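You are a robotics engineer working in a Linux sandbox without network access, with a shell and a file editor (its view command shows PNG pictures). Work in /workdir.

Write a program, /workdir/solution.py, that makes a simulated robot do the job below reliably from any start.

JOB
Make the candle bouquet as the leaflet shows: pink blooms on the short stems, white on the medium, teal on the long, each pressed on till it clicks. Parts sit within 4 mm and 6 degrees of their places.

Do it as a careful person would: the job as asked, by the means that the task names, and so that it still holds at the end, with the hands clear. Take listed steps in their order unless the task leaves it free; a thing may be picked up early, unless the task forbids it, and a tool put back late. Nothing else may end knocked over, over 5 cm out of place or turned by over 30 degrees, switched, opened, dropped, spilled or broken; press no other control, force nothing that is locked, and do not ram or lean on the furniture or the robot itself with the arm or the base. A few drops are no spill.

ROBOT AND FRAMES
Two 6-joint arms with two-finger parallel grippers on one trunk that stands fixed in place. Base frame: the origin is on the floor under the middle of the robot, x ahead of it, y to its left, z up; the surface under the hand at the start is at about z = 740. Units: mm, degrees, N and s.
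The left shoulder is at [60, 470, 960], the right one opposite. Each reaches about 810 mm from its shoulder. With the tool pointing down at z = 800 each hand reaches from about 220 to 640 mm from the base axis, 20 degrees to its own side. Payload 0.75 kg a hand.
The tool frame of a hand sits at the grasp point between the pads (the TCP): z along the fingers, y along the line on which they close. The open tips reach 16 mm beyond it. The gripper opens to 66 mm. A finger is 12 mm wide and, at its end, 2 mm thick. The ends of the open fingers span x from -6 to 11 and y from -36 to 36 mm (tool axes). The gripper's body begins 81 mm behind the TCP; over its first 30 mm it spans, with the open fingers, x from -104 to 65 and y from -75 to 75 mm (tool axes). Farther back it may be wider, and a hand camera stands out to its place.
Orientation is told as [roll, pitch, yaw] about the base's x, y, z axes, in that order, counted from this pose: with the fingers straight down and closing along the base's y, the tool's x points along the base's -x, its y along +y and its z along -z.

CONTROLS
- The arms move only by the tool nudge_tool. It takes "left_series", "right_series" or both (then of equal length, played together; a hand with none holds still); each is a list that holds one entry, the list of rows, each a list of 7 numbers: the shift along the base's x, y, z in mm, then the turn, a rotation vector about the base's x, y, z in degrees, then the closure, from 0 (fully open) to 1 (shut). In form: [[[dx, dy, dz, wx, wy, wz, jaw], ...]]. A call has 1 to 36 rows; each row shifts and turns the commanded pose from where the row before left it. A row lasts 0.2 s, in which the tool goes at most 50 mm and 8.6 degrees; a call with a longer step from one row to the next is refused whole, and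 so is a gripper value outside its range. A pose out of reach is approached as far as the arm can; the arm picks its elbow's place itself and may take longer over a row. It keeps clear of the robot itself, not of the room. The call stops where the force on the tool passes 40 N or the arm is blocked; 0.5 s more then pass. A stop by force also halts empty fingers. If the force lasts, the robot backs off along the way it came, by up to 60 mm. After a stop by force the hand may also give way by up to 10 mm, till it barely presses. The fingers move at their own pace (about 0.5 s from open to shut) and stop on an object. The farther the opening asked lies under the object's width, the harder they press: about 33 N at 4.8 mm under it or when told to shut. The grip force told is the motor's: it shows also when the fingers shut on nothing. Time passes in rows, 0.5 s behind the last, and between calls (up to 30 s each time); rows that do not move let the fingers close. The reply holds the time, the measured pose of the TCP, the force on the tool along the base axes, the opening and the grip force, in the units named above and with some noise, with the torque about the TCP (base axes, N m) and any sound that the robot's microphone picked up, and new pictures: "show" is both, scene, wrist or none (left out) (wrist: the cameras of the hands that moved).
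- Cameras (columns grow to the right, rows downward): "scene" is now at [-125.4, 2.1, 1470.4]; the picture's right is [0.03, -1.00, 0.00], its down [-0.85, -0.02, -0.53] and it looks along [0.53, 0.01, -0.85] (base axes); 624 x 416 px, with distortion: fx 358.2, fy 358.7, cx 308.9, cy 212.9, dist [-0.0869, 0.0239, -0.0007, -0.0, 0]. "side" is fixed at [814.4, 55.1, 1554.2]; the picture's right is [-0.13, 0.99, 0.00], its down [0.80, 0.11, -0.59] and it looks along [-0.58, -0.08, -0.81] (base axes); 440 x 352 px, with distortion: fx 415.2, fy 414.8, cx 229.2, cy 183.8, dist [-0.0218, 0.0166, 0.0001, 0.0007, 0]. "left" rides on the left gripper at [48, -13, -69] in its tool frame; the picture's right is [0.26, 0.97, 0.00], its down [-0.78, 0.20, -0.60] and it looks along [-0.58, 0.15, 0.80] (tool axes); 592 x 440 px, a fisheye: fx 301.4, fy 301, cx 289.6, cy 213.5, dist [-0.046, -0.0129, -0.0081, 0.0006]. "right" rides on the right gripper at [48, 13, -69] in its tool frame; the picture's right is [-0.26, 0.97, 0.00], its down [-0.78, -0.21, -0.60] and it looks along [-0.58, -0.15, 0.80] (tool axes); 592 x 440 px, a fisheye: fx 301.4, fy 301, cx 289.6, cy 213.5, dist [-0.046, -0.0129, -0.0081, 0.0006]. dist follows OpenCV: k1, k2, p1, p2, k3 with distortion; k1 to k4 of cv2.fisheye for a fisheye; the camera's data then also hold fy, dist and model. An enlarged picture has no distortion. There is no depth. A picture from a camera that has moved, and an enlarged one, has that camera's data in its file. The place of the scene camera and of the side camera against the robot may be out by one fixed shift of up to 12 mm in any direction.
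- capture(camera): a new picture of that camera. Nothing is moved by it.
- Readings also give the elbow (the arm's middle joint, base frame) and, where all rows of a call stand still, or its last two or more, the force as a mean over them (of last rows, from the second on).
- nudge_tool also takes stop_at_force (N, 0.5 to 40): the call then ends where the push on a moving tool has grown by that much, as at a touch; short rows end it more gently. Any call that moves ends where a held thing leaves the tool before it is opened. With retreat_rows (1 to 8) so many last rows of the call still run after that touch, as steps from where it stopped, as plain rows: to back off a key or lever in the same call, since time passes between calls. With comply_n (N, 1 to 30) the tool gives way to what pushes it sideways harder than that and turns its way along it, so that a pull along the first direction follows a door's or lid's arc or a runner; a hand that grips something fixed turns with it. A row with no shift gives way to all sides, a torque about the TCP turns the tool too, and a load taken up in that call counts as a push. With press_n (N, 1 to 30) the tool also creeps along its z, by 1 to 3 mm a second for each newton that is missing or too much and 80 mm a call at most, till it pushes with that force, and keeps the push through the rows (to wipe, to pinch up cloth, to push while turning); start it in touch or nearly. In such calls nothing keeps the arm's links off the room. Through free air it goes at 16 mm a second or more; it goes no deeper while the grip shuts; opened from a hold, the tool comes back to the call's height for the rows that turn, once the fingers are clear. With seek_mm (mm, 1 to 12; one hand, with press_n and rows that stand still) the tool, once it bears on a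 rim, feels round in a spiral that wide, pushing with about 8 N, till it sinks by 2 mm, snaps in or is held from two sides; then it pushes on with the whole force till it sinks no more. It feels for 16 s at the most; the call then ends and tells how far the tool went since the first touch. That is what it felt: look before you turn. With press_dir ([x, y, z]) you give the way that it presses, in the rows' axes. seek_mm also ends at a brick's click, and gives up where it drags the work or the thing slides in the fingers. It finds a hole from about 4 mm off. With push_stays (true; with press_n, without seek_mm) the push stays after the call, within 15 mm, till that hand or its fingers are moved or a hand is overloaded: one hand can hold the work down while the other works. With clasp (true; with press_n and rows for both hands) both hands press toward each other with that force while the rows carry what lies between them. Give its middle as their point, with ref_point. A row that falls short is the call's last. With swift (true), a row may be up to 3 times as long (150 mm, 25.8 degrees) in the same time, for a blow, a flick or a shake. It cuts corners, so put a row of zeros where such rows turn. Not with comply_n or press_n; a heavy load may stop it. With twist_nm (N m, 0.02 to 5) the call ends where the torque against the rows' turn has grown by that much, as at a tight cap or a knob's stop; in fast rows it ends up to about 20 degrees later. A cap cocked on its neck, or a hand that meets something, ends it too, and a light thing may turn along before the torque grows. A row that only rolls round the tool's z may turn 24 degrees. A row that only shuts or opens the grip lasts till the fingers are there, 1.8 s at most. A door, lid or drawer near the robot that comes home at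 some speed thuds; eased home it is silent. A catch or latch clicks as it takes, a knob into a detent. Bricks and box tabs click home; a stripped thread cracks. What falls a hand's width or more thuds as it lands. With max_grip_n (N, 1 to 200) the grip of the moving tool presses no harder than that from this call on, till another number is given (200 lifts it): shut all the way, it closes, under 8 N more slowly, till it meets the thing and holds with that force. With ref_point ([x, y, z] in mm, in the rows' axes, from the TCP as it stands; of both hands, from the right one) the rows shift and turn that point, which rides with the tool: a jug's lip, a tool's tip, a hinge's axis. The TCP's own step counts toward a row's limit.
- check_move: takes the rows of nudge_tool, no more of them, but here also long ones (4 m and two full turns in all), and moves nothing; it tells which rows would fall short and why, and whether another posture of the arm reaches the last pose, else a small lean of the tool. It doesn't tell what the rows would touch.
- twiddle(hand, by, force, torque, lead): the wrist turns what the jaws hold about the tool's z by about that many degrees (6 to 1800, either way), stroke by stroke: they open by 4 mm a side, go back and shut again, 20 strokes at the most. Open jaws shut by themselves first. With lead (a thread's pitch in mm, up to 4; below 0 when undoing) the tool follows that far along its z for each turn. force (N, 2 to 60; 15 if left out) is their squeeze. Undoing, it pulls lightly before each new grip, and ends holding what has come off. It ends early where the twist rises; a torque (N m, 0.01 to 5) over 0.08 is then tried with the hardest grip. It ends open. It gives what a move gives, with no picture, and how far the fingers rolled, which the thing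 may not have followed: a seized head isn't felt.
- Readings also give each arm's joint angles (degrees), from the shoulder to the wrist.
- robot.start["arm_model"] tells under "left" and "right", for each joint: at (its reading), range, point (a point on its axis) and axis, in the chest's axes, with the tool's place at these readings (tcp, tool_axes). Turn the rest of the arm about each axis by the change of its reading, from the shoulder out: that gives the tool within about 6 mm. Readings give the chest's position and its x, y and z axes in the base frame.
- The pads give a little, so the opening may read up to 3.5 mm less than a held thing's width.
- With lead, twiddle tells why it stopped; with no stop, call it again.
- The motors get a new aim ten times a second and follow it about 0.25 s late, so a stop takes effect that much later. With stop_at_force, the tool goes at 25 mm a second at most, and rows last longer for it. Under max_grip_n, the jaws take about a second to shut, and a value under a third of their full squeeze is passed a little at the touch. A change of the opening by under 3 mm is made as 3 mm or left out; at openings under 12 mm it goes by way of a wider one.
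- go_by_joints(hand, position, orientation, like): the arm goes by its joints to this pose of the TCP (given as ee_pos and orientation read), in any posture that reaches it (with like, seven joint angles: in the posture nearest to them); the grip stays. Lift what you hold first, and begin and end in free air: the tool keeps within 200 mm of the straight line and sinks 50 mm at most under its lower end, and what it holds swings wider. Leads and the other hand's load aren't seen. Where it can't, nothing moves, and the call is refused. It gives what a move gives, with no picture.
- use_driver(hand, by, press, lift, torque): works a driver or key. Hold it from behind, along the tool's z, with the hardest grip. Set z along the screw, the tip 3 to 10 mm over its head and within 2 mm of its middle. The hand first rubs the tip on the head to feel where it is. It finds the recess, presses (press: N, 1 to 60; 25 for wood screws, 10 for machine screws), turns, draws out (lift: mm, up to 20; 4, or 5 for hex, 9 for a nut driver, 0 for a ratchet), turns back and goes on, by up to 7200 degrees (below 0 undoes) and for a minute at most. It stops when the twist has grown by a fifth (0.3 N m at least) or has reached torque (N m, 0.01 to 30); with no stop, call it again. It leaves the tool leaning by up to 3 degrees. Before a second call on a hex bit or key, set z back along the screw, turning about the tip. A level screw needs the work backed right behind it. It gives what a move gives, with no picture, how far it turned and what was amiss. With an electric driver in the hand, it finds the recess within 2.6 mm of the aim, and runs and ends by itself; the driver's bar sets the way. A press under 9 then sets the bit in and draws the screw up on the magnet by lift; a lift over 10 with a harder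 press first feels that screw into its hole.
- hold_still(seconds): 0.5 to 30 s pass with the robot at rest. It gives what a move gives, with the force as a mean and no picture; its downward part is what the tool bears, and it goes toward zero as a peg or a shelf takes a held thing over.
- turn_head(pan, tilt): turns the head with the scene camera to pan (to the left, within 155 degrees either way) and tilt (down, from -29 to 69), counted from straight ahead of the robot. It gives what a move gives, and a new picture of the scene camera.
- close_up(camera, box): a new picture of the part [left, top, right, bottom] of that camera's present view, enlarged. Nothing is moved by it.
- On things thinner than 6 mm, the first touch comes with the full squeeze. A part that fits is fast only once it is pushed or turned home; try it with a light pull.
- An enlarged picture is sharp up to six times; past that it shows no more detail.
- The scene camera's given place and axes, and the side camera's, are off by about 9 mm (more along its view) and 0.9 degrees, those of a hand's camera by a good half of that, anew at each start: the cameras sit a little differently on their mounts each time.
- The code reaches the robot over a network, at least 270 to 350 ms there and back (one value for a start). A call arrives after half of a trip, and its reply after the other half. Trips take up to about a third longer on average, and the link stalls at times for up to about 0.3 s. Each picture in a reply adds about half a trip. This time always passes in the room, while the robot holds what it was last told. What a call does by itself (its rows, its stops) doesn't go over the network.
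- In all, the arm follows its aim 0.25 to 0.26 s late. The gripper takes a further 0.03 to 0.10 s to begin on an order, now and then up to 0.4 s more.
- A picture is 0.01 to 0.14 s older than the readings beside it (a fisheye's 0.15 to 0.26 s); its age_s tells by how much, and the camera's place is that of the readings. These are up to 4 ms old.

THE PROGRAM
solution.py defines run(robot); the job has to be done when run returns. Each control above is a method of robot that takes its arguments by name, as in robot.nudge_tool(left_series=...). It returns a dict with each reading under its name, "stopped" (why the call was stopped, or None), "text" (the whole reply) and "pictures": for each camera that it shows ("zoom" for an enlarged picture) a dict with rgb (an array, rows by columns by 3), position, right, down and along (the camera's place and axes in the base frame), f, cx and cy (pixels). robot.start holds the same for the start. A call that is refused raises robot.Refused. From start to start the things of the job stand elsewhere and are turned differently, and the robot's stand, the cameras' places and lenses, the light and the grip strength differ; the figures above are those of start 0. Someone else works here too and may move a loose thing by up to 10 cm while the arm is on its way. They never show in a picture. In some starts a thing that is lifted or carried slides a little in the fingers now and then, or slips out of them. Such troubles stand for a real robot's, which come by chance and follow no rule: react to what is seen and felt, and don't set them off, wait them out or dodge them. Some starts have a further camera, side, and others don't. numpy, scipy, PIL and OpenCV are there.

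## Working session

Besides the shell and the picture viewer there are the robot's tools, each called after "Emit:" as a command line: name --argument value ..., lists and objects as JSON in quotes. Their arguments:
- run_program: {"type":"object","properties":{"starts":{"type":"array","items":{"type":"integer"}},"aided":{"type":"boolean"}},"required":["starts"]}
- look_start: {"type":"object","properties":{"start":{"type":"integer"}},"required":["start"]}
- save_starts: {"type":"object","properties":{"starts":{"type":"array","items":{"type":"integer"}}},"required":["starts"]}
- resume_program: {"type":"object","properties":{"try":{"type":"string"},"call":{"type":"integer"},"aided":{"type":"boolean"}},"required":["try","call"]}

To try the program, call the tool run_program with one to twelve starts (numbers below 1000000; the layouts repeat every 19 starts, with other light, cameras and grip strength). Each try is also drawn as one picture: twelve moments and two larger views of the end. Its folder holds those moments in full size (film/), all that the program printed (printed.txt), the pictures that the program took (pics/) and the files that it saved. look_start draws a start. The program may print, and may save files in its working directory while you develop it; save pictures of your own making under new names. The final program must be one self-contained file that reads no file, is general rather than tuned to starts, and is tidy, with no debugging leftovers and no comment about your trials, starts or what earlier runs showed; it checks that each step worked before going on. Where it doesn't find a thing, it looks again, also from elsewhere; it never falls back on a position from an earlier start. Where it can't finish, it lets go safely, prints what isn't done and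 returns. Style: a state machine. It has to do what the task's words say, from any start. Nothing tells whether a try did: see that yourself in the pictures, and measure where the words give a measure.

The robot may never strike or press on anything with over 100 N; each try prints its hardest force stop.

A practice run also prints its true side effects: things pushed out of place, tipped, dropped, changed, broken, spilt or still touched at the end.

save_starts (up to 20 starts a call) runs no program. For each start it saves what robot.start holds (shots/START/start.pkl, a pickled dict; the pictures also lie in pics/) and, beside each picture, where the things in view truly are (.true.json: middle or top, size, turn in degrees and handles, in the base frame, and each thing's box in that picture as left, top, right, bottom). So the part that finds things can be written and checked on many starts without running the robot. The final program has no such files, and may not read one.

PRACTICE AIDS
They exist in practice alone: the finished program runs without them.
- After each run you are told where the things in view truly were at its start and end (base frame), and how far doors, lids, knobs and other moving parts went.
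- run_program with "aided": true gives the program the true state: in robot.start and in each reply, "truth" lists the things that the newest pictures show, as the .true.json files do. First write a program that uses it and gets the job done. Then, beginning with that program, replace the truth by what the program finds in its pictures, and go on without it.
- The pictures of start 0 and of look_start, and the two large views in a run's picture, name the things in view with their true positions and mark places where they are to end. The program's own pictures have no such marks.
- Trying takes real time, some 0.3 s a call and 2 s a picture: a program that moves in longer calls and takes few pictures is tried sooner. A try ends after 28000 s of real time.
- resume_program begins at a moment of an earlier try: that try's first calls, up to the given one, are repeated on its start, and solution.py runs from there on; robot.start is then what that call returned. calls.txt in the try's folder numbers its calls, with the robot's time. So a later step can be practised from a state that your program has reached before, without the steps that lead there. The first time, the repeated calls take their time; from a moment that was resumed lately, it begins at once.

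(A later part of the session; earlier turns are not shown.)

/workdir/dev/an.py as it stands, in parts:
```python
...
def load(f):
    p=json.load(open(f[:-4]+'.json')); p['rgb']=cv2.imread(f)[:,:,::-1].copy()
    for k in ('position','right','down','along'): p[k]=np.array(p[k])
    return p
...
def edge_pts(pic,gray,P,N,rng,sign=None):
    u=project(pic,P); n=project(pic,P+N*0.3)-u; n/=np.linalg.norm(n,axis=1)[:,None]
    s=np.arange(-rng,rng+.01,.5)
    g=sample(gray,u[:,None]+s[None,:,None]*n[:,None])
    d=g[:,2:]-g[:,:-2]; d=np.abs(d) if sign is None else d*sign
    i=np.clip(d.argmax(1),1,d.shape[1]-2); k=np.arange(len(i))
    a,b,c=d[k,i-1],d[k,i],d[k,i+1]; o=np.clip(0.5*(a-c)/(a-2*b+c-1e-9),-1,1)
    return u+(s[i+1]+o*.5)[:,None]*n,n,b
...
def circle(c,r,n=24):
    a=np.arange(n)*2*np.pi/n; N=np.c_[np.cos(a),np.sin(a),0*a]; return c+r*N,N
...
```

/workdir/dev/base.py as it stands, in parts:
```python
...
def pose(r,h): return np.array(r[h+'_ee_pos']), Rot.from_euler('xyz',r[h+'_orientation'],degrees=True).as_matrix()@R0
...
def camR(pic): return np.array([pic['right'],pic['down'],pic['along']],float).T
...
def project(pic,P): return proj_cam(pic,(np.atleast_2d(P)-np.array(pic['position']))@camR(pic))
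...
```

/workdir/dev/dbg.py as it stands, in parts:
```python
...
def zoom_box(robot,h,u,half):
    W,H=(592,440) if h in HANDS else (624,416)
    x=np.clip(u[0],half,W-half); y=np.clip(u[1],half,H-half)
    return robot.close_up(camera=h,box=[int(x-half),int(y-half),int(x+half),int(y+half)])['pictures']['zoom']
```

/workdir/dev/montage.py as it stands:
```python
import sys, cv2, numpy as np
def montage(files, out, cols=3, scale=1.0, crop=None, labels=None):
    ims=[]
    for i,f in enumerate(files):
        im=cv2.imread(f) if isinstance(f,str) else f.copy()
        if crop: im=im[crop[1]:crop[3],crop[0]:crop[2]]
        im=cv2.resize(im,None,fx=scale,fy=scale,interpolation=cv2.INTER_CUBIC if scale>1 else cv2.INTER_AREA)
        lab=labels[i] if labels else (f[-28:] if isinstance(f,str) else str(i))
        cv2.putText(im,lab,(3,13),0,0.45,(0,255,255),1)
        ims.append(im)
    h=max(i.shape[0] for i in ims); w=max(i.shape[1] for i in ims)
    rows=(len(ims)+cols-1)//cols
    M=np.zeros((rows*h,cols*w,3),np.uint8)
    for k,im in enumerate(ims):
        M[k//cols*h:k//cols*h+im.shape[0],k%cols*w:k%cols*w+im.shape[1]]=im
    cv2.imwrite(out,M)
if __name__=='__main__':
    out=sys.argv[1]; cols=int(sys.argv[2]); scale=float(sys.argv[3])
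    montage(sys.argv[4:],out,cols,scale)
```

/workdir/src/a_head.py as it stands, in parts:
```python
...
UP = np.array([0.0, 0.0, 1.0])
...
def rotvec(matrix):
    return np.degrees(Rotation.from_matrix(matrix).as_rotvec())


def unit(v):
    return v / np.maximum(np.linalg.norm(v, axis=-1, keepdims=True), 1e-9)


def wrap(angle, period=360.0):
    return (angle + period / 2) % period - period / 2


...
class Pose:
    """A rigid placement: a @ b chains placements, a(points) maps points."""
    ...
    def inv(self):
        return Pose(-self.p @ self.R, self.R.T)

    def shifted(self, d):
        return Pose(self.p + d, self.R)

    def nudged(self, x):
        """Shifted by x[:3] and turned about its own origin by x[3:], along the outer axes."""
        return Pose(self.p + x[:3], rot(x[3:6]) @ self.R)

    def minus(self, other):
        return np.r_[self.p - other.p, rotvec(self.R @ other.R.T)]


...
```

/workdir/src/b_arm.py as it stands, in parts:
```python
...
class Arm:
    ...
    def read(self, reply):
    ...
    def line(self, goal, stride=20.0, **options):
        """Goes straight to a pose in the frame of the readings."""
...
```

```bash
cd /workdir; grep swing runs/005_start18/printed.txt; python3 - <<'E'
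import pickle, numpy as np
np.set_printoptions(precision=2, suppress=True, linewidth=200)
L=pickle.load(open('runs/005_start18/log.pkl','rb'))
for h in ('left','right'):
    D=np.array([l[1] for l in L if l[0]==h])
    for j in range(6):
        s0,s1,dq,e=D[:,:,j].T; rev=(s0*s1<-.8)&(abs(dq)>.08); same=(s0*s1>.8)&(abs(dq)>.08)
        print(h,j,'rev: overshoot mean %.2f sd %.2f n%d'%((e*s1)[rev].mean(),(e*s1)[rev].std(),rev.sum()),' same: %.2f sd %.2f n%d'%((e*s1)[same].mean(),(e*s1)[same].std(),same.sum()), 'stuck',(abs(dq)<=.08).sum())
E
cat runs/005_start18/pics/*zoom.json | head -c 600; python3 dev/montage.py dev/m.png 4 0.7 $(ls runs/005_start18/pics/*.png | grep -v -e 000_ )
```

```text
swing 1.9 [ 0.21  0.19  0.09 -0.23  0.53  0.35] [-2.4   0.6  -3.    0.63  0.5   0.04]
swing 48.6 [ 0.1   1.47 -0.09 -0.15  0.43  0.05] [ -2.4   -1.   -11.2   -1.14   1.4    0.18]
left 0 rev: overshoot mean -0.04 sd 0.07 n17  same: -0.05 sd 0.12 n10 stuck 3
left 1 rev: overshoot mean 0.00 sd 0.14 n19  same: -0.03 sd 0.25 n10 stuck 1
left 2 rev: overshoot mean 0.26 sd 0.21 n18  same: 0.11 sd 0.23 n10 stuck 2
left 3 rev: overshoot mean -0.12 sd 0.27 n18  same: -0.13 sd 0.35 n11 stuck 1
left 4 rev: overshoot mean 0.01 sd 0.32 n20  same: 0.07 sd 0.23 n8 stuck 2
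left 5 rev: overshoot mean -0.02 sd 0.38 n22  same: -0.18 sd 0.42 n7 stuck 1
right 0 rev: overshoot mean -0.02 sd 0.10 n21  same: 0.02 sd 0.05 n5 stuck 3
right 1 rev: overshoot mean 0.30 sd 0.15 n19  same: 0.06 sd 0.11 n11 stuck 0
right 2 rev: overshoot mean 0.24 sd 0.17 n21  same: -0.02 sd 0.14 n8 stuck 0
right 3 rev: overshoot mean 0.09 sd 0.39 n24  same: 0.13 sd 0.24 n6 stuck 0
right 4 rev: overshoot mean 0.14 sd 0.22 n19  same: -0.03 sd 0.29 n11 stuck 0
right 5 rev: overshoot mean 0.06 sd 0.44 n23  same: -0.04 sd 0.35 n5 stuck 1
{"position": [294.3, 258.7, 835.7], "right": [0.965, 0.1842, -0.1866], "down": [0.2139, -0.1411, 0.9666], "along": [0.1517, -0.9727, -0.1756], "f": 1200.0, "cx": 293.9, "cy": 398.3, "age_s": 0.166}{"position": [294.3, 258.7, 835.7], "right": [0.965, 0.1842, -0.1866], "down": [0.2139, -0.1411, 0.9666], "along": [0.1517, -0.9727, -0.1756], "f": 798.7, "cx": 483.1, "cy": 791.7, "age_s": 0.159}{"position": [294.3, 258.7, 835.7], "right": [0.965, 0.1842, -0.1866], "down": [0.2139, -0.1411, 0.9666], "along": [0.1517, -0.9727, -0.1756], "f": 1878.8, "cx": 872.8, "cy": 699.6, "age_s": 0.173}{"position
```

View /workdir/dev/m.png

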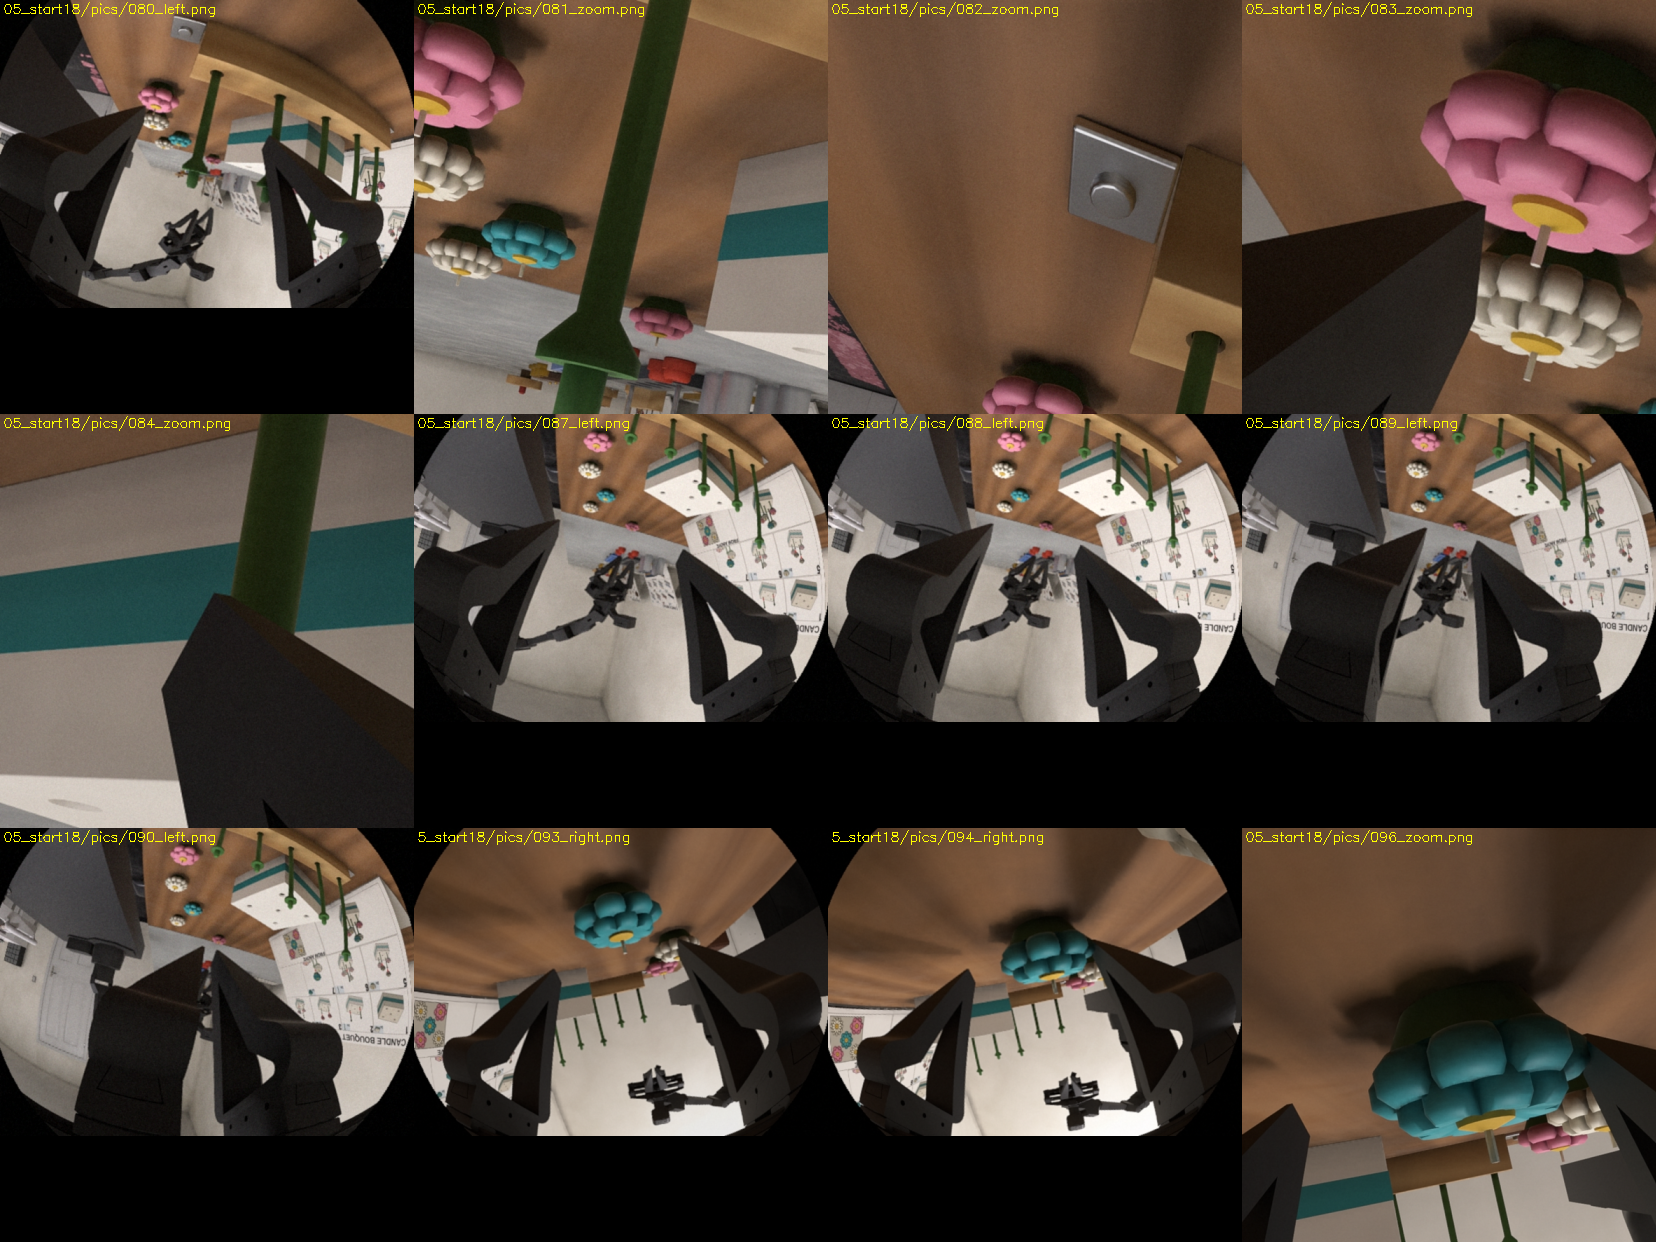

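```bash
cd /workdir; python3 - <<'E'
import pickle, numpy as np
np.set_printoptions(precision=2, suppress=True, linewidth=200)
L=pickle.load(open('runs/005_start18/log.pkl','rb'))
B=np.array([0.15, 0.76, 0.55, 0.15, 0.25, 0.2])
for h in ('left','right'):
    D=np.array([l[1] for l in L if l[0]==h])
    S=np.cumsum(-D[:,3]+(D[:,1]-D[:,0])*B,0)
    for j in range(6):
        dq=D[:,2,j]
        o=[]
        for sg in (1,-1):
            k=dq*sg>.1; idx=np.argsort(abs(dq[k])); o.append(S[k,j][idx])
        print(h,j,'+ %.2f sd %.2f  - %.2f sd %.2f'%(o[0].mean(),o[0].std(),o[1].mean(),o[1].std()))
        if j in(0,1,2): print('   ',o[0],o[1])
E
```

```text
left 0 + 0.39 sd 0.07  - 0.04 sd 0.08
    [0.37 0.45 0.5  0.41 0.38 0.29 0.37 0.41 0.27 0.43] [ 0.03  0.06  0.05 -0.19  0.12  0.03  0.06  0.06 -0.02  0.17  0.08 -0.07  0.06  0.14  0.07  0.02 -0.06]
left 1 + -0.06 sd 0.09  - -1.57 sd 0.10
    [-0.02 -0.16 -0.2  -0.14 -0.12  0.07 -0.01  0.07 -0.07 -0.08  0.05 -0.02 -0.22  0.01] [-1.57 -1.67 -1.64 -1.71 -1.62 -1.6  -1.59 -1.74 -1.53 -1.62 -1.45 -1.45 -1.54 -1.51 -1.35]
left 2 + -0.05 sd 0.12  - -0.89 sd 0.19
    [ 0.16 -0.09 -0.18 -0.09  0.16 -0.14 -0.18 -0.09  0.06  0.12  0.06 -0.05 -0.08 -0.11 -0.08 -0.2 ] [-0.61 -0.87 -0.7  -1.17 -1.14 -0.65 -0.92 -1.07 -0.74 -0.71 -1.05 -0.98]
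left 3 + 0.06 sd 0.25  - -0.28 sd 0.24
left 4 + 0.76 sd 0.21  - 0.30 sd 0.21
left 5 + 0.50 sd 0.32  - 0.09 sd 0.24
right 0 + 0.27 sd 0.05  - -0.05 sd 0.08
    [0.28 0.22 0.35 0.25 0.3  0.38 0.28 0.25 0.21 0.2  0.26] [ 0.06 -0.16 -0.01 -0.06  0.04 -0.03  0.03 -0.12 -0.14 -0.03 -0.02 -0.13 -0.   -0.06  0.04 -0.21]
right 1 + 1.20 sd 0.11  - -0.01 sd 0.12
    [1.03 1.34 1.24 1.19 1.21 1.16 1.32 1.01 1.3  1.36 1.22 1.26 1.3  1.09 1.13 1.09] [ 0.1  -0.06  0.01 -0.02 -0.16 -0.12 -0.07 -0.17  0.27  0.05 -0.15  0.01  0.05  0.13]
right 2 + -0.06 sd 0.14  - -0.91 sd 0.14
    [-0.2  -0.17  0.18 -0.02 -0.17 -0.06  0.07  0.05  0.15 -0.23 -0.2  -0.17 -0.03 -0.25  0.09] [-0.9  -1.08 -0.76 -0.99 -0.89 -0.94 -1.16 -0.97 -1.11 -0.64 -0.88 -0.69 -0.98 -0.78 -0.83]
right 3 + -0.15 sd 0.33  - -0.40 sd 0.16
right 4 + 0.58 sd 0.21  - 0.20 sd 0.18
right 5 + 0.41 sd 0.21  - 0.06 sd 0.40
```

```bash
cd /workdir; python3 - <<'E'
import sys; sys.path.insert(0,'dev')
from an import *
from montage import montage
ims=[]
for n in (87,88,89,90):
    im=cv2.imread(f'runs/005_start18/pics/0{n}_left.png')[130:330,150:450]
    im=(255*(im/255.)**.55).astype(np.uint8)
    im=cv2.resize(im,None,fx=2.5,fy=2.5,interpolation=cv2.INTER_CUBIC)
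    for x in range(150,450,25): cv2.line(im,(int((x-150+.5)*2.5),485),(int((x-150+.5)*2.5),500),(0,255,0)); cv2.putText(im,str(x),(int((x-150)*2.5),480),0,.35,(0,255,0))
    for y in range(150,330,25): cv2.line(im,(0,int((y-130+.5)*2.5)),(12,int((y-130+.5)*2.5)),(0,255,0)); cv2.putText(im,str(y),(14,int((y-130)*2.5)),0,.35,(0,255,0))
    ims.append(im)
montage(ims,'dev/m.png',2,1)
for s in range(0,19,2):
    d=pickle.load(open(f'shots/{s}/start.pkl','rb'))
    for h in ('left','right'):
        p,R=pose(d,h); pic=d['pictures'][h]; print(s,h,R.T@(pic['position']-p),np.round(rotvec(R.T@camR(pic)),1),pic['f'],pic['cx'],pic['cy'],pic['rgb'].shape[:2],end=' | ')
    print(d['pictures']['scene']['f'],d['pictures']['scene']['rgb'].shape)
E
```

```text
0 left [ 47.8 -13.8 -69. ] [-31.1 -24.   72.5] 301.4 289.6 213.5 (440, 592) | 0 right [ 48.9  12.2 -71.2] [-25.6 -33.5 100.8] 301.4 289.6 213.5 (440, 592) | 358.2 (416, 624, 3)
2 left [ 47.7 -13.5 -69. ] [-31.1 -24.   72.4] 301.4 289.6 213.5 (440, 592) | 2 right [ 48.3  12.3 -70.9] [-25.7 -33.4 100.7] 301.4 289.6 213.5 (440, 592) | 321.6 (416, 624, 3)
4 left [ 48.  -13.8 -69. ] [-31.2 -24.   72.4] 301.4 289.6 213.5 (440, 592) | 4 right [ 48.7  12.  -71.1] [-25.7 -33.4 100.8] 301.4 289.6 213.5 (440, 592) | 312.3 (416, 624, 3)
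6 left [ 47.6 -14.  -69. ] [-31.2 -24.   72.4] 301.4 289.6 213.5 (440, 592) | 6 right [ 48.8  12.2 -71. ] [-25.7 -33.4 100.7] 301.4 289.6 213.5 (440, 592) | 306.0 (416, 624, 3)
8 left [ 47.9 -13.5 -68.9] [-31.2 -24.   72.5] 301.4 289.6 213.5 (440, 592) | 8 right [ 48.6  12.2 -71. ] [-25.7 -33.3 100.9] 301.4 289.6 213.5 (440, 592) | 286.9 (416, 624, 3)
10 left [ 48.  -13.8 -69. ] [-31.2 -24.   72.4] 301.4 289.6 213.5 (440, 592) | 10 right [ 48.7  11.6 -71.1] [-25.8 -33.4 100.7] 301.4 289.6 213.5 (440, 592) | 330.9 (416, 624, 3)
12 left [ 47.5 -13.8 -69.1] [-31.2 -24.   72.5] 301.4 289.6 213.5 (440, 592) | 12 right [ 48.4  12.2 -71.5] [-25.7 -33.3 100.8] 301.4 289.6 213.5 (440, 592) | 343.8 (416, 624, 3)
14 left [ 47.7 -13.8 -68.8] [-31.3 -23.9  72.4] 301.4 289.6 213.5 (440, 592) | 14 right [ 49.2  12.3 -70.5] [-25.7 -33.4 100.9] 301.4 289.6 213.5 (440, 592) | 341.5 (416, 624, 3)
16 left [ 48.1 -13.8 -69.2] [-31.1 -24.   72.4] 301.4 289.6 213.5 (440, 592) | 16 right [ 48.8  12.2 -71.3] [-25.7 -33.4 100.7] 301.4 289.6 213.5 (440, 592) | 326.8 (416, 624, 3)
18 left [ 47.7 -13.7 -69. ] [-31.3 -23.8  72.4] 301.4 289.6 213.5 (440, 592) | 18 right [ 48.6  12.2 -70.9] [-25.8 -33.2 100.8] 301.4 289.6 213.5 (440, 592) | 288.1 (416, 624, 3)
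```

View /workdir/dev/m.png

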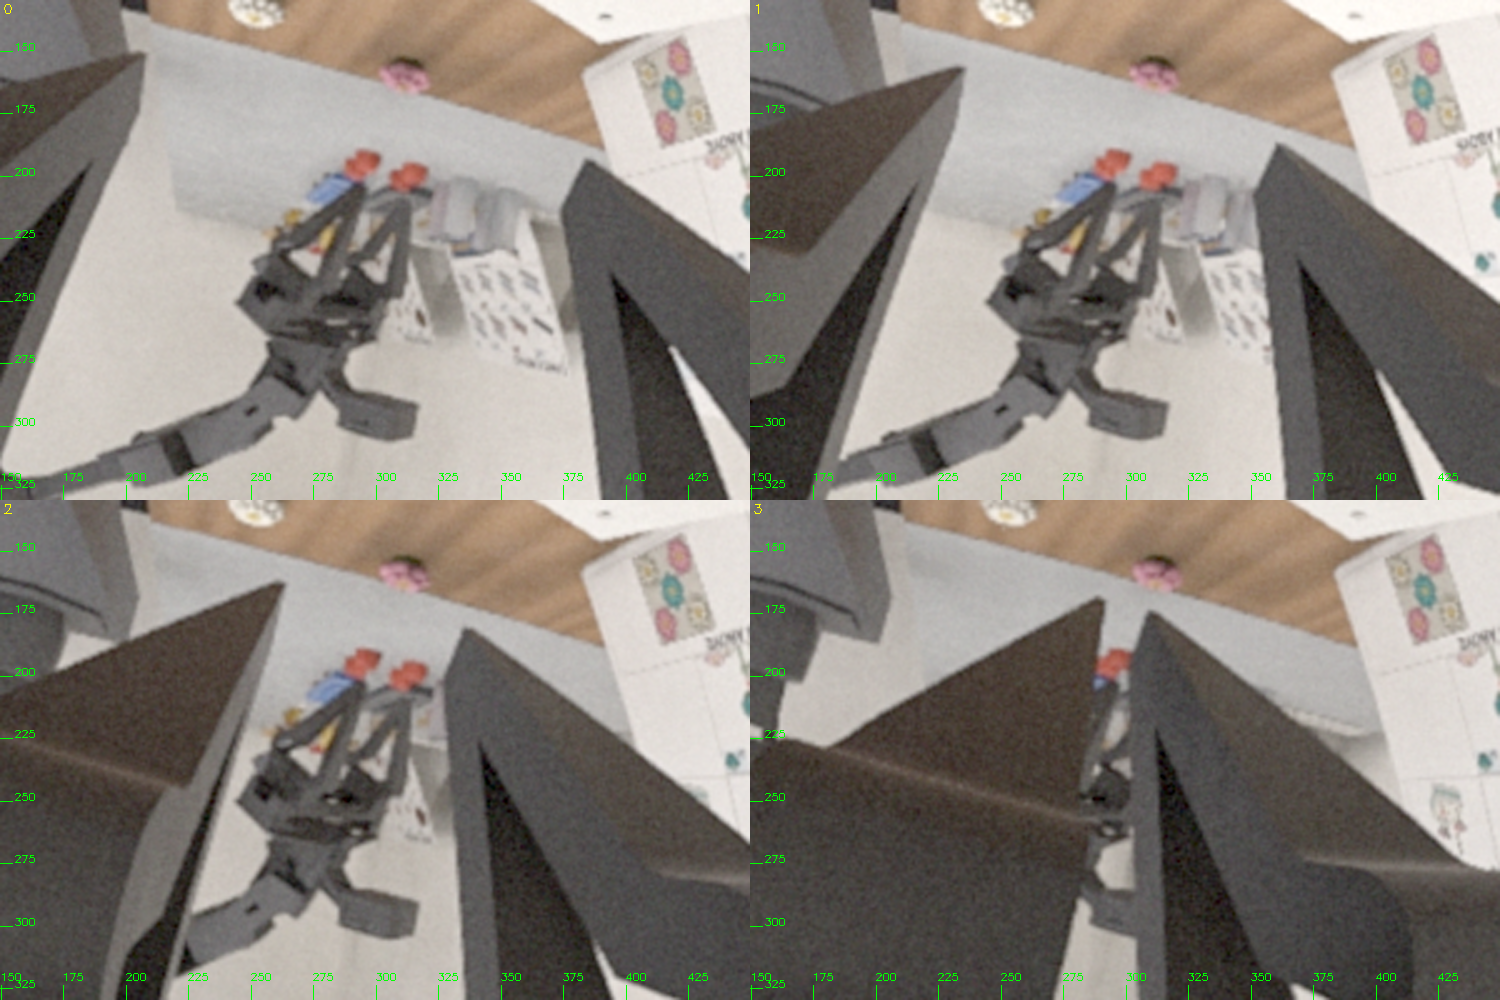

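```bash
cd /workdir; cat > dev/a3.py <<'E'
from an import *
np.set_printoptions(precision=2)
# tool-frame picture helper
def toolpic(pic,R,p):
    q=dict(pic); q['position']=R.T@(pic['position']-p); q['right'],q['down'],q['along']=(R.T@camR(pic)).T; return q
d=pickle.load(open('shots/18/start.pkl','rb')); p,R=pose(d,'left'); T=toolpic(d['pictures']['left'],R,p)
W=[66,46,26,6]
a1=[(207.5,151),(235,156.5),(263,162),(291,169)]; b1=[(384,193),(360.5,187),(336,180.5),(309,173.5)]; b2=[(374,214),(351.5,208),(327,202),(302,196)]
for n,U,s in(('a1',a1,-1),('b1',b1,1),('b2',b2,1)):
    r=least_squares(lambda x:np.concatenate([project(T,x+[0,s*w/2,0])[0]-u for w,u in zip(W,U)]),[5,0,15.]); print(n,r.x,abs(r.fun).max())
# edge model: tip corners c1,c2, far point of inner edge c3, tip outer corner c0, far point of outer edge c4 ; camera shift y
def segs(x,w,s):
    c1=np.array([x[0],0,x[1]]); c2=np.array([x[2],0,x[3]]); c3=np.array([x[4],0,-25.]); c0=np.array([x[5],x[6],x[1]]); c4=np.array([x[7],x[8],-15.])
    m=lambda c:c*[1,s,1]+[0,s*w/2+x[9],0]
    out=[(m(c0),m(c4),[0,s,0.5])]
    if s>0 or w>30: out+=[(m(c1),m(c2),[0,-s,0]),(m(c2),m(c3),[0,-s,0])]
    return out
x=np.array([6,15,-5,15,-15,6,1,14,20,0.])
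pics=[]
for n,w in zip((87,88,89,90),W):
    q=dict(T); q['rgb']=load(f'runs/005_start18/pics/0{n}_left.png')['rgb']; pics.append((q,w,cv2.GaussianBlur(q['rgb'].astype(np.float32).mean(2),(0,0),.6)))
t=np.linspace(.15,.95,14)[:,None]
pts={0:[(150,164.5),(430,226)],1:[(150,183),(425,232)],2:[(150,207.5),(410,237.5)],3:[(185,226),(400,250)]}
def res0(x):
    o=[]
    for k,(q,w,g) in enumerate(pics):
        for s,u,c in ((-1,pts[k][0],a1[k]),(1,pts[k][1],b1[k])):
            A,B,_=segs(x,w,s)[0]; Q=project(q,A+np.linspace(0,1.5,200)[:,None]*(B-A)); o.append(np.linalg.norm(Q-u,axis=1).min()); o+=list(Q[0]-c)
        A,B,_=segs(x,w,1)[1]; o+=list(project(q,B)[0]-b2[k])+list((project(q,A)[0]-b1[k])*.3)
        A,B,_=segs(x,w,1)[2]; Q=project(q,A+np.linspace(0,1.5,200)[:,None]*(B-A)); o.append(np.linalg.norm(Q-[(387,300),(362.5,300),(334,300),(303,300)][k],axis=1).min())
    return np.array(o)
x=least_squares(res0,x,loss='soft_l1',diff_step=1e-2).x; print(x)
for rng in (5,3,2,2):
    obs=[]
    for q,w,g in pics:
        for s in (-1,1):
            for i,(A,B,N) in enumerate(segs(x,w,s)):
                obs.append((q,w,s,i)+edge_pts(q,g,A+t*(B-A),np.array(N)[None],rng,1))
    def f(x):
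        o=[]
        for q,w,s,i,U,n,b in obs:
            A,B,_=segs(x,w,s)[i]; Q=project(q,A+t*(B-A)); tt=Q[-1]-Q[0]; nn=np.array([-tt[1],tt[0]])/np.linalg.norm(tt); o.append((Q-U)@nn*(b>5))
        return np.r_[np.concatenate(o),(x[5]-x[0])*1]
    r=least_squares(f,x,loss='cauchy',f_scale=.3); x=r.x; print(x,np.median(abs(r.fun)))
x[9]=0
out=[]
for st in range(19):
    d=pickle.load(open(f'shots/{st}/start.pkl','rb'))
    for h in ('left','right'):
        p,R=pose(d,h); q0=toolpic(d['pictures'][h],R,p); g=cv2.GaussianBlur(q0['rgb'].astype(np.float32).mean(2),(0,0),.6)
        y=np.zeros(3)
        for rng in (20,12,6,3,2):
            obs=[]
            for s in (-1,1):
                for A,B,N in segs(x,66,s):
                    P=A+t*(B-A); obs.append((P,)+edge_pts(q0,g,P-y,np.array(N)[None],rng,1))
            def f(y):
                o=[]
                for P,U,n,b in obs:
                    Q=project(q0,P-y); tt=Q[-1]-Q[0]; nn=np.array([-tt[1],tt[0]])/np.linalg.norm(tt); o.append((Q-U)@nn)
                return np.concatenate(o)
            r=least_squares(f,y,loss='cauchy',f_scale=max(.3,rng/6)); y=r.x
        out.append(np.r_[y,np.median(abs(r.fun))])
out=np.array(out).reshape(19,8); print(out); print(np.median(out,0))
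E
python3 dev/a3.py
```

```text
a1 [-0.31  2.78 24.31] 0.4672147845826089
b1 [-0.36  3.42 23.76] 0.42126831054380887
b2 [-10.3    3.58  23.84] 0.8209623943613167
[ -0.34  23.83  -9.59  22.71 -17.54  -0.21   0.33   6.89  19.1    3.09]
[ -0.63  23.67  -9.93  23.86 -20.04  -0.63   2.26   7.34  19.12   3.2 ] 0.19712860341299224
[ -0.53  23.7   -9.84  23.83 -20.34  -0.53   2.13   7.3   19.15   3.2 ] 0.17541964955735914
[ -0.5   23.7   -9.83  23.8  -20.24  -0.5    2.08   7.3   19.15   3.19] 0.1618517604130082
[ -0.54  23.69  -9.81  23.81 -20.22  -0.54   2.19   7.31  19.13   3.19] 0.17044842939434796
[[ 0.98  3.04 -1.39  0.55 -5.36 -3.72  8.51  0.29]
 [-2.03  4.29  3.29  0.42 -5.    0.45  8.49  0.27]
 [ 2.87  5.63  1.2   0.5   1.07 -3.41  3.33  0.59]
 [ 1.    4.92 10.13  0.54 -3.87  3.38  7.5   0.53]
 [-4.9   1.53  1.76  0.63  3.28  0.96 -4.85  0.49]
 [-7.89  0.89  9.01  0.32 -2.59 -2.17 18.28  0.63]
 [-2.25  2.24  4.    0.42 -6.92  0.46  6.3   0.28]
 [-4.76  3.07  3.16  0.29  1.05 -2.06 13.01  0.91]
 [-2.65  0.55  8.49  0.64 -5.19 -2.71 -2.38  0.32]
 [ 5.81 -3.31 -8.08  0.33 -4.14 -0.54 19.07  0.75]
 [-3.26 -3.12  1.14  0.29 -7.2  -0.    8.67  0.27]
 [-5.75 -2.11  3.38  0.22 -5.38  1.49  2.45  0.7 ]
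 [-0.27 -2.95 -7.58  0.54 -8.53  0.99 15.49  0.33]
 [-4.03 -0.6  -0.12  0.41  3.33 -2.07  5.61  0.63]
 [-5.87  2.68  5.85  0.7  -5.29  2.24  5.11  0.3 ]
 [-5.26 -0.41  3.13  0.56 -3.07 -0.73  4.22  0.58]
 [-2.82  4.26 -2.75  0.52 -2.47 -0.98  6.39  0.42]
 [-7.72  0.05  6.99  0.43 -7.97 -6.65 15.4   0.17]
 [ 0.51 -2.89 -1.55  0.27  2.4   3.    2.93  0.34]]
[-2.82  0.89  3.13  0.43 -4.14 -0.54  6.39  0.42]
```

```bash
cd /workdir
cat > src/c_vision.py <<'E'

# ---------------------------------------------------------------- pictures and outline fitting


class View:
    """A picture with its camera. Points are in the frame of that camera's readings."""

    def __init__(self, picture, mount=None):
        self.picture = picture
        self.cam = Pose(picture["position"], np.array([picture["right"], picture["down"], picture["along"]]).T)
        if mount is not None:
            self.cam = self.cam @ mount
        self.rgb = cv2.GaussianBlur(np.asarray(picture["rgb"], np.float32), (0, 0), 0.7)
        self.size = np.array(self.rgb.shape[1::-1])
        self.focal = np.array([picture["f"], picture.get("fy", picture["f"])])
        self.centre = np.array([picture["cx"], picture["cy"]])
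        self.fisheye = picture.get("model") == "fisheye"
        self.dist = np.array(picture.get("dist", np.zeros(5)), float)

    def bend(self, v):
        """The lens's stretch at angle v (fisheye) or at radius v."""
        k = self.dist[:4] if self.fisheye else [self.dist[0], self.dist[1], self.dist[4]]
        return 1 + sum(c * v ** (2 * i + 2) for i, c in enumerate(k))

    def project(self, points):
        X = (np.asarray(points, float) - self.cam.p) @ self.cam.R
        r = np.hypot(X[..., 0], X[..., 1]) + 1e-9
        v = np.minimum(np.arctan2(r, X[..., 2]), 1.3) if self.fisheye else np.minimum(r / np.maximum(X[..., 2], 1e-3), 5.0)
        return X[..., :2] * (v * self.bend(v) / r)[..., None] * self.focal + self.centre

    def rays(self, pixels):
        xy = (np.asarray(pixels, float) - self.centre) / self.focal
        v = d = np.linalg.norm(xy, axis=-1, keepdims=True) + 1e-9
        for _ in range(15):
            v = d / self.bend(v)
        angle = v if self.fisheye else np.arctan(v)
        return np.concatenate([xy / d * np.sin(angle), np.cos(angle)], axis=-1) @ self.cam.R.T

    def on_level(self, pixels, z):
        rays = self.rays(pixels)
        return self.cam.p + rays * ((z - self.cam.p[2]) / np.minimum(rays[..., 2:], -1e-3))

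    def shows(self, pixels, margin=2):
        inside = np.all((pixels >= margin) & (pixels < self.size - 1 - margin), axis=-1)
        return inside & (np.linalg.norm(pixels - self.centre, axis=-1) < 0.96 * self.focal[0]) if self.fisheye else inside

    def sample(self, image, pixels):
        where = [pixels[..., 1], pixels[..., 0]]
        if image.ndim == 2:
            return map_coordinates(image, where, order=1, mode="nearest")
        return np.stack([map_coordinates(image[..., c], where, order=1, mode="nearest") for c in range(3)], axis=-1)

    def tint(self, name):
        """How well each pixel matches a colour, from 0 to 1."""
        if not hasattr(self, "tints"):
            self.tints, self.hsv = {}, cv2.split(cv2.cvtColor(self.rgb, cv2.COLOR_RGB2HSV))
        if name not in self.tints:
            hue, saturation, value = self.hsv
            if name == "any":
                match = np.ones_like(hue)
            elif name == "dark":
                match = ramp(value, 110, 70) * ramp(value * saturation, 35, 22)
            elif name == "white":
                match = ramp(saturation, 0.36, 0.26) * ramp(value, 45, 75)
            else:
                middle, spread, least = HUES[name]
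                match = ramp(np.abs(wrap(hue - middle)), spread + 5, spread - 5) * ramp(saturation, least - 0.06, least + 0.06)
                match *= ramp(value * saturation, 3, 8)
            self.tints[name] = match.astype(np.float32)
        return self.tints[name]


HUES = {"green": (105, 42, 0.30), "teal": (183, 22, 0.35), "pink": (338, 20, 0.28), "yellow": (47, 11, 0.58)}


def ramp(x, zero, one):
    return np.clip((x - zero) / (one - zero), 0, 1)


class Outline:
    """Edge points of a thing in its own frame, each with a direction pointing out of the coloured side."""

    def __init__(self, points, outward, inside, outside=None, step=0):
        self.points, self.outward = np.asarray(points, float), np.broadcast_to(outward, np.shape(points))
        self.inside, self.outside, self.step = inside, outside, step


def straight_edge(a, b, count, outward, eye, *colours, **options):
    points = np.linspace(a, b, count)
    across = unit(np.cross(np.subtract(b, a), points - eye))
    return Outline(points, across * np.sign(across @ np.asarray(outward, float))[:, None], *colours, **options)


def ring(radius, z, count):
    angles = np.arange(count) * 2 * np.pi / count
    radial = np.c_[np.cos(angles), np.sin(angles), np.zeros(count)]
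    return radius * radial + z * UP, radial


def silhouette(profile, eye, colour, spacing=1.5, low=-np.inf, high=np.inf):
    """The outline, seen from eye, of a solid turned about z; profile lists (z, radius) upward."""
    profile = np.asarray(profile, float)
    points, tangents = [], []
    for (z0, r0), (z1, r1) in zip(profile, profile[1:]):
        count = max(1, int(np.hypot(z1 - z0, r1 - r0) / spacing))
        z = z0 + (np.arange(count) + 0.5) / count * (z1 - z0)
        slope = (r1 - r0) / max(z1 - z0, 1e-6)
        r = r0 + slope * (z - z0)
        cosine = (r + slope * (eye[2] - z)) / np.hypot(eye[0], eye[1])
        for side in (-1, 1):
            angle = np.arctan2(eye[1], eye[0]) + side * np.arccos(np.clip(cosine, -1, 1))
            radial = np.c_[np.cos(angle), np.sin(angle), 0 * z]
            points.append((radial * r[:, None] + z[:, None] * UP)[np.abs(cosine) < 1])
            tangents.append((radial * slope + UP)[np.abs(cosine) < 1])
    for z, r in profile:
        rim, radial = ring(r, z, max(16, int(2 * np.pi * r / min(spacing, 1.0))))
        points.append(rim)
        tangents.append(np.cross(UP, radial))
    points, tangents = np.vstack(points), np.vstack(tangents)
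    sight = unit(points - eye)
    across = unit(np.cross(tangents, sight))
    depth = np.linspace(-1, 1, 161) ** 3 * 3 * profile[:, 1].max()

    def blocked(through):
        probe = through[:, None] + sight[:, None] * depth[None, :, None]
        solid = np.interp(probe[..., 2], profile[:, 0], profile[:, 1], left=-1, right=-1)
        return (np.hypot(probe[..., 0], probe[..., 1]) < solid).any(axis=1)

    ahead, behind = blocked(points + 0.06 * across), blocked(points - 0.25 * across)
    behind_near, ahead_far = blocked(points - 0.06 * across), blocked(points + 0.25 * across)
    sign = (behind & ~ahead).astype(float) - (ahead_far & ~behind_near)
    keep = (sign != 0) & (points[:, 2] >= low) & (points[:, 2] <= high)
    return Outline(points[keep], (across * sign[:, None])[keep], colour)


def image_normals(view, pose, outline):
    points = pose(outline.points)
    pixels = view.project(points)
    outward = outline.outward @ pose.R.T
    along = view.project(points + 0.1 * unit(np.cross(outward, points - view.cam.p))) - pixels
    normals = unit(along[:, ::-1] * [1, -1])
    scale = np.sum((view.project(points + 0.1 * outward) - pixels) * normals, axis=1) / 0.1
    return pixels, normals * np.sign(scale)[:, None], np.maximum(np.abs(scale), 1e-3)


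def edge_match(view, outline, inner, outer):
    """How much the colours at these pixels look like the two sides of the outline."""
    match = view.sample(view.tint(outline.inside), inner)
    if outline.step:
        return match * view.sample(view.tint(outline.outside), outer)
    if outline.outside:
        return match * view.sample(view.tint(outline.outside), outer)
    return match * (1 - view.sample(view.tint(outline.inside), outer))


def find_edges(view, pose, outline, reach):
    """Searches across the outline for its edge, up to reach mm. Gives pixels, normals, px per mm and found flags."""
    pixels, normals, scale = image_normals(view, pose, outline)
    half = float(np.clip(reach * np.median(scale), 2.0, 60.0))
    offsets = np.arange(-half - 1, half + 1.01, 0.5)
    line = pixels[:, None] + offsets[None, :, None] * normals[:, None]
    rgb = view.sample(view.rgb, line)
    change = rgb[:, 2:] - rgb[:, :-2]
    slope = np.linalg.norm(change, axis=-1)
    if outline.step:
        slope = slope * (outline.step * change.sum(axis=-1) > 0)
    gap = 2.2 * normals[:, None]
    match = edge_match(view, outline, line[:, 1:-1] - gap, line[:, 1:-1] + gap)
    peak = (slope[:, 1:-1] >= slope[:, :-2]) & (slope[:, 1:-1] > slope[:, 2:])
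    strength = slope[:, 1:-1] / (np.linalg.norm(rgb[:, 2:-2], axis=-1) + 40)
    score = peak * match[:, 1:-1] * np.sqrt(np.minimum(strength, 0.2)) * (strength > 0.012) * (1 - 0.4 * (offsets[2:-2] / half) ** 2)
    best, rows = score.argmax(axis=1) + 1, np.arange(len(pixels))
    a, b, c = slope[rows, best - 1], slope[rows, best], slope[rows, best + 1]
    offset = offsets[best + 1] + 0.25 * np.clip((c - a) / np.maximum(2 * b - a - c, 1e-6), -1, 1)
    edges = pixels + offset[:, None] * normals
    shown = view.shows(pixels, 3)
    return edges, normals, scale, shown & view.shows(edges, 3) & (score.max(axis=1) > 0) & (match[rows, best] > 0.3), shown


class Fit:
    """A thing's pose fitted to its outlines in one camera's pictures, starting from a guess with given spread."""

    def __init__(self, views, outlines_from, guess, spread, reaches):
        self.pose = guess
        spread = np.asarray(spread, float)
        prior = np.linalg.inv(spread) if spread.ndim == 2 else np.diag(spread ** -2.0)
        self.covariance, self.count, self.share = np.linalg.inv(prior), 0, 0.0
        for reach in reaches:
            residuals, jacobians, noises, shown_count = [], [], [], 0
            for view in views:
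                for outline in outlines_from(self.pose.inv()(view.cam.p)):
                    if not len(outline.points):
                        continue
                    edges, normals, scale, found, shown = find_edges(view, self.pose, outline, reach)
                    shown_count += shown.sum()
                    points, edges, normals, scale = outline.points[found], edges[found], normals[found], scale[found]

                    def misfit(x):
                        return np.sum((view.project(self.pose.nudged(x)(points)) - edges) * normals, axis=1) / scale

                    residuals.append(misfit(np.zeros(6)))
                    jacobians.append(np.array([(misfit(0.05 * e) - residuals[-1]) / 0.05 for e in np.eye(6)]).T)
                    noises.append(np.hypot(0.35 / scale, 0.06))
            if sum(len(r) for r in residuals) < 6:
                self.count, self.share = 0, 0.0
                return
            r, J, noise = np.concatenate(residuals), np.vstack(jacobians), np.concatenate(noises)
            drift, x = self.pose.minus(guess), np.zeros(6)
            for width in reach * np.array([0.6, 0.4, 0.3, 0.2, 0.15, 0.12, 0.1, 0.1]):
                sigma = np.maximum(noise, width)
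                weight = 0.25 / sigma**2 / (1 + ((r + J @ x) / (1.5 * sigma)) ** 2) ** 2
                information = J.T @ (J * weight[:, None]) + prior
                x = -np.linalg.solve(information, J.T @ (weight * r) + prior @ drift)
            self.pose, self.covariance = self.pose.nudged(x), np.linalg.inv(information)
            self.count = int(np.sum(np.abs(r + J @ x) < 3 * noise))
            self.share = self.count / max(shown_count, 1)
        self.sigma = np.sqrt(np.diag(self.covariance))


def best_shift(view, outlines_from, guess, shifts):
    """The shifted guess whose outlines match the picture's colours best, and that match from 0 to 1."""
    total, count = np.zeros(len(shifts)), 0
    for outline in outlines_from(guess.inv()(view.cam.p)):
        if outline.step or not len(outline.points):
            continue
        _, normals, _ = image_normals(view, guess, outline)
        pixels = view.project(guess(outline.points)[None] + shifts[:, None])
        total += np.sum(edge_match(view, outline, pixels - 3 * normals, pixels + 3 * normals) * view.shows(pixels), axis=1)
        count += len(normals)
    return guess.shifted(shifts[total.argmax()]), total.max() / max(count, 1)


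def shifts_across(view, point, reach, step, depths=(0,)):
    """A grid of shifts across the line of sight to a point, at some depths along it."""
    sight = unit(point - view.cam.p)
    across = unit(np.cross(sight, view.cam.R[:, 1]))
    grid = np.arange(-reach, reach + 1e-6, step)
    return np.array([a * across + b * np.cross(sight, across) + d * sight
                     for a in grid for b in grid if a * a + b * b <= reach * reach for d in depths])

E
cat > dev/an2.py <<'E'
import sys, json, glob, pickle, os
sys.path.insert(0,'/workdir/dev')
for _f in sorted(glob.glob('/workdir/src/*.py')): exec(compile(open(_f).read(),_f,'exec'))
from montage import montage
np.set_printoptions(precision=2, suppress=True, linewidth=200)
def load(f):
    p=json.load(open(f[:-4]+'.json')); p['rgb']=cv2.imread(f)[:,:,::-1].copy()
    for k in ('position','right','down','along'): p[k]=np.array(p[k])
    return p
def draw(view,pose,outlines_from,scale=1,reach=1.0,im=None,gamma=0.7):
    if im is None:
        im=(255*(np.ascontiguousarray(view.picture['rgb'][:,:,::-1])/255.)**gamma).astype(np.uint8)
        im=cv2.resize(im,None,fx=scale,fy=scale,interpolation=cv2.INTER_CUBIC)
    for o in outlines_from(pose.inv()(view.cam.p)):
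        if not len(o.points): continue
        e,n,s,f,sh=find_edges(view,pose,o,reach); u=view.project(pose(o.points))
        for a,b,ok in zip(u,e,f):
            if np.abs(a).max()>5000: continue
            good=ok and np.linalg.norm(a-b)<max(1.1,0.25*np.median(s))
            cv2.circle(im,tuple(int(v) for v in np.round((a+.5)*scale-.5)),1,(255,0,255) if good else (0,0,255),-1)
    return im
def rectify(view,pose,xr,zr,k=20):
    # picture of the plane through the thing's axis that faces the camera
    eye=pose.inv()(view.cam.p); a=unit(np.cross(UP,eye))
    X,Z=np.meshgrid(np.arange(xr[0],xr[1],1/k),np.arange(zr[1],zr[0],-1/k))
    im=view.sample(view.rgb,view.project(pose(X[...,None]*a+Z[...,None]*UP)))
    im=np.ascontiguousarray((255*(im/255)**.6).astype(np.uint8)[:,:,::-1])
    for z in range(int(zr[0]),int(zr[1])):
        y=int((zr[1]-z)*k); cv2.line(im,(0,y),(12 if z%5==0 else 5,y),(0,255,255))
        if z%5==0: cv2.putText(im,str(z),(14,y+4),0,.4,(0,255,255))
    for x in range(int(xr[0]),int(xr[1])):
        u=int((x-xr[0])*k); cv2.line(im,(u,0),(u,12 if x%5==0 else 5),(0,255,255))
    return im
E
python3 - <<'E'
exec(open('dev/an2.py').read())
import time
prof=lambda L:[(0,3),(L-18,3),(L-11,7),(L-9,7),(L-8.99,3),(L-2,3),(L,1.5)]
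V=[View(load(f'runs/005_start18/pics/{n}.png')) for n in ('080_left','081_zoom')]
of=lambda eye:[silhouette(prof(94),eye,'green',low=-58+94)]
g=Pose([310,160,745]); t=time.time()
g,m=best_shift(V[0],of,g,shifts_across(V[0],g.p+70*UP,20,1.5,(-12,0,12))); print(g.p,m,time.time()-t)
f=Fit(V,of,g,[10,10,10,3,3,.01],[4,3,2,1,.6,.6]); print(f.pose.p,f.pose.R[:,2],f.count,f.share,f.sigma,time.time()-t)
v2=View(load('runs/004_start18/pics/033_zoom.png'))
g,m=best_shift(v2,of,Pose([310,160,745]),shifts_across(v2,g.p+70*UP,20,1,(-12,-6,0,6,12)))
f2=Fit([v2],of,g,[10,10,10,3,3,.01],[4,3,2,1,.6,.6]); print(f2.pose.p,f2.pose.R[:,2],f2.count,f2.share,f2.sigma)
montage([draw(V[1],f.pose,of),draw(v2,f2.pose,of),rectify(V[1],f.pose,(-14,14),(68,97)),rectify(v2,f2.pose,(-14,14),(68,97))],'dev/m.png',4,.75)
E
```

```text
[309.55 147.83 743.51] 0.7064604888091216 0.07532000541687012
[312.47 143.42 743.15] [-0.03  0.01  1.  ] 168 0.8235294117647058 [0.16 1.23 0.05 0.88 0.12 0.01] 0.15833401679992676
[314.32 150.01 744.17] [-0.02 -0.03  1.  ] 103 0.944954128440367 [0.44 1.15 0.19 0.76 0.29 0.01]
```

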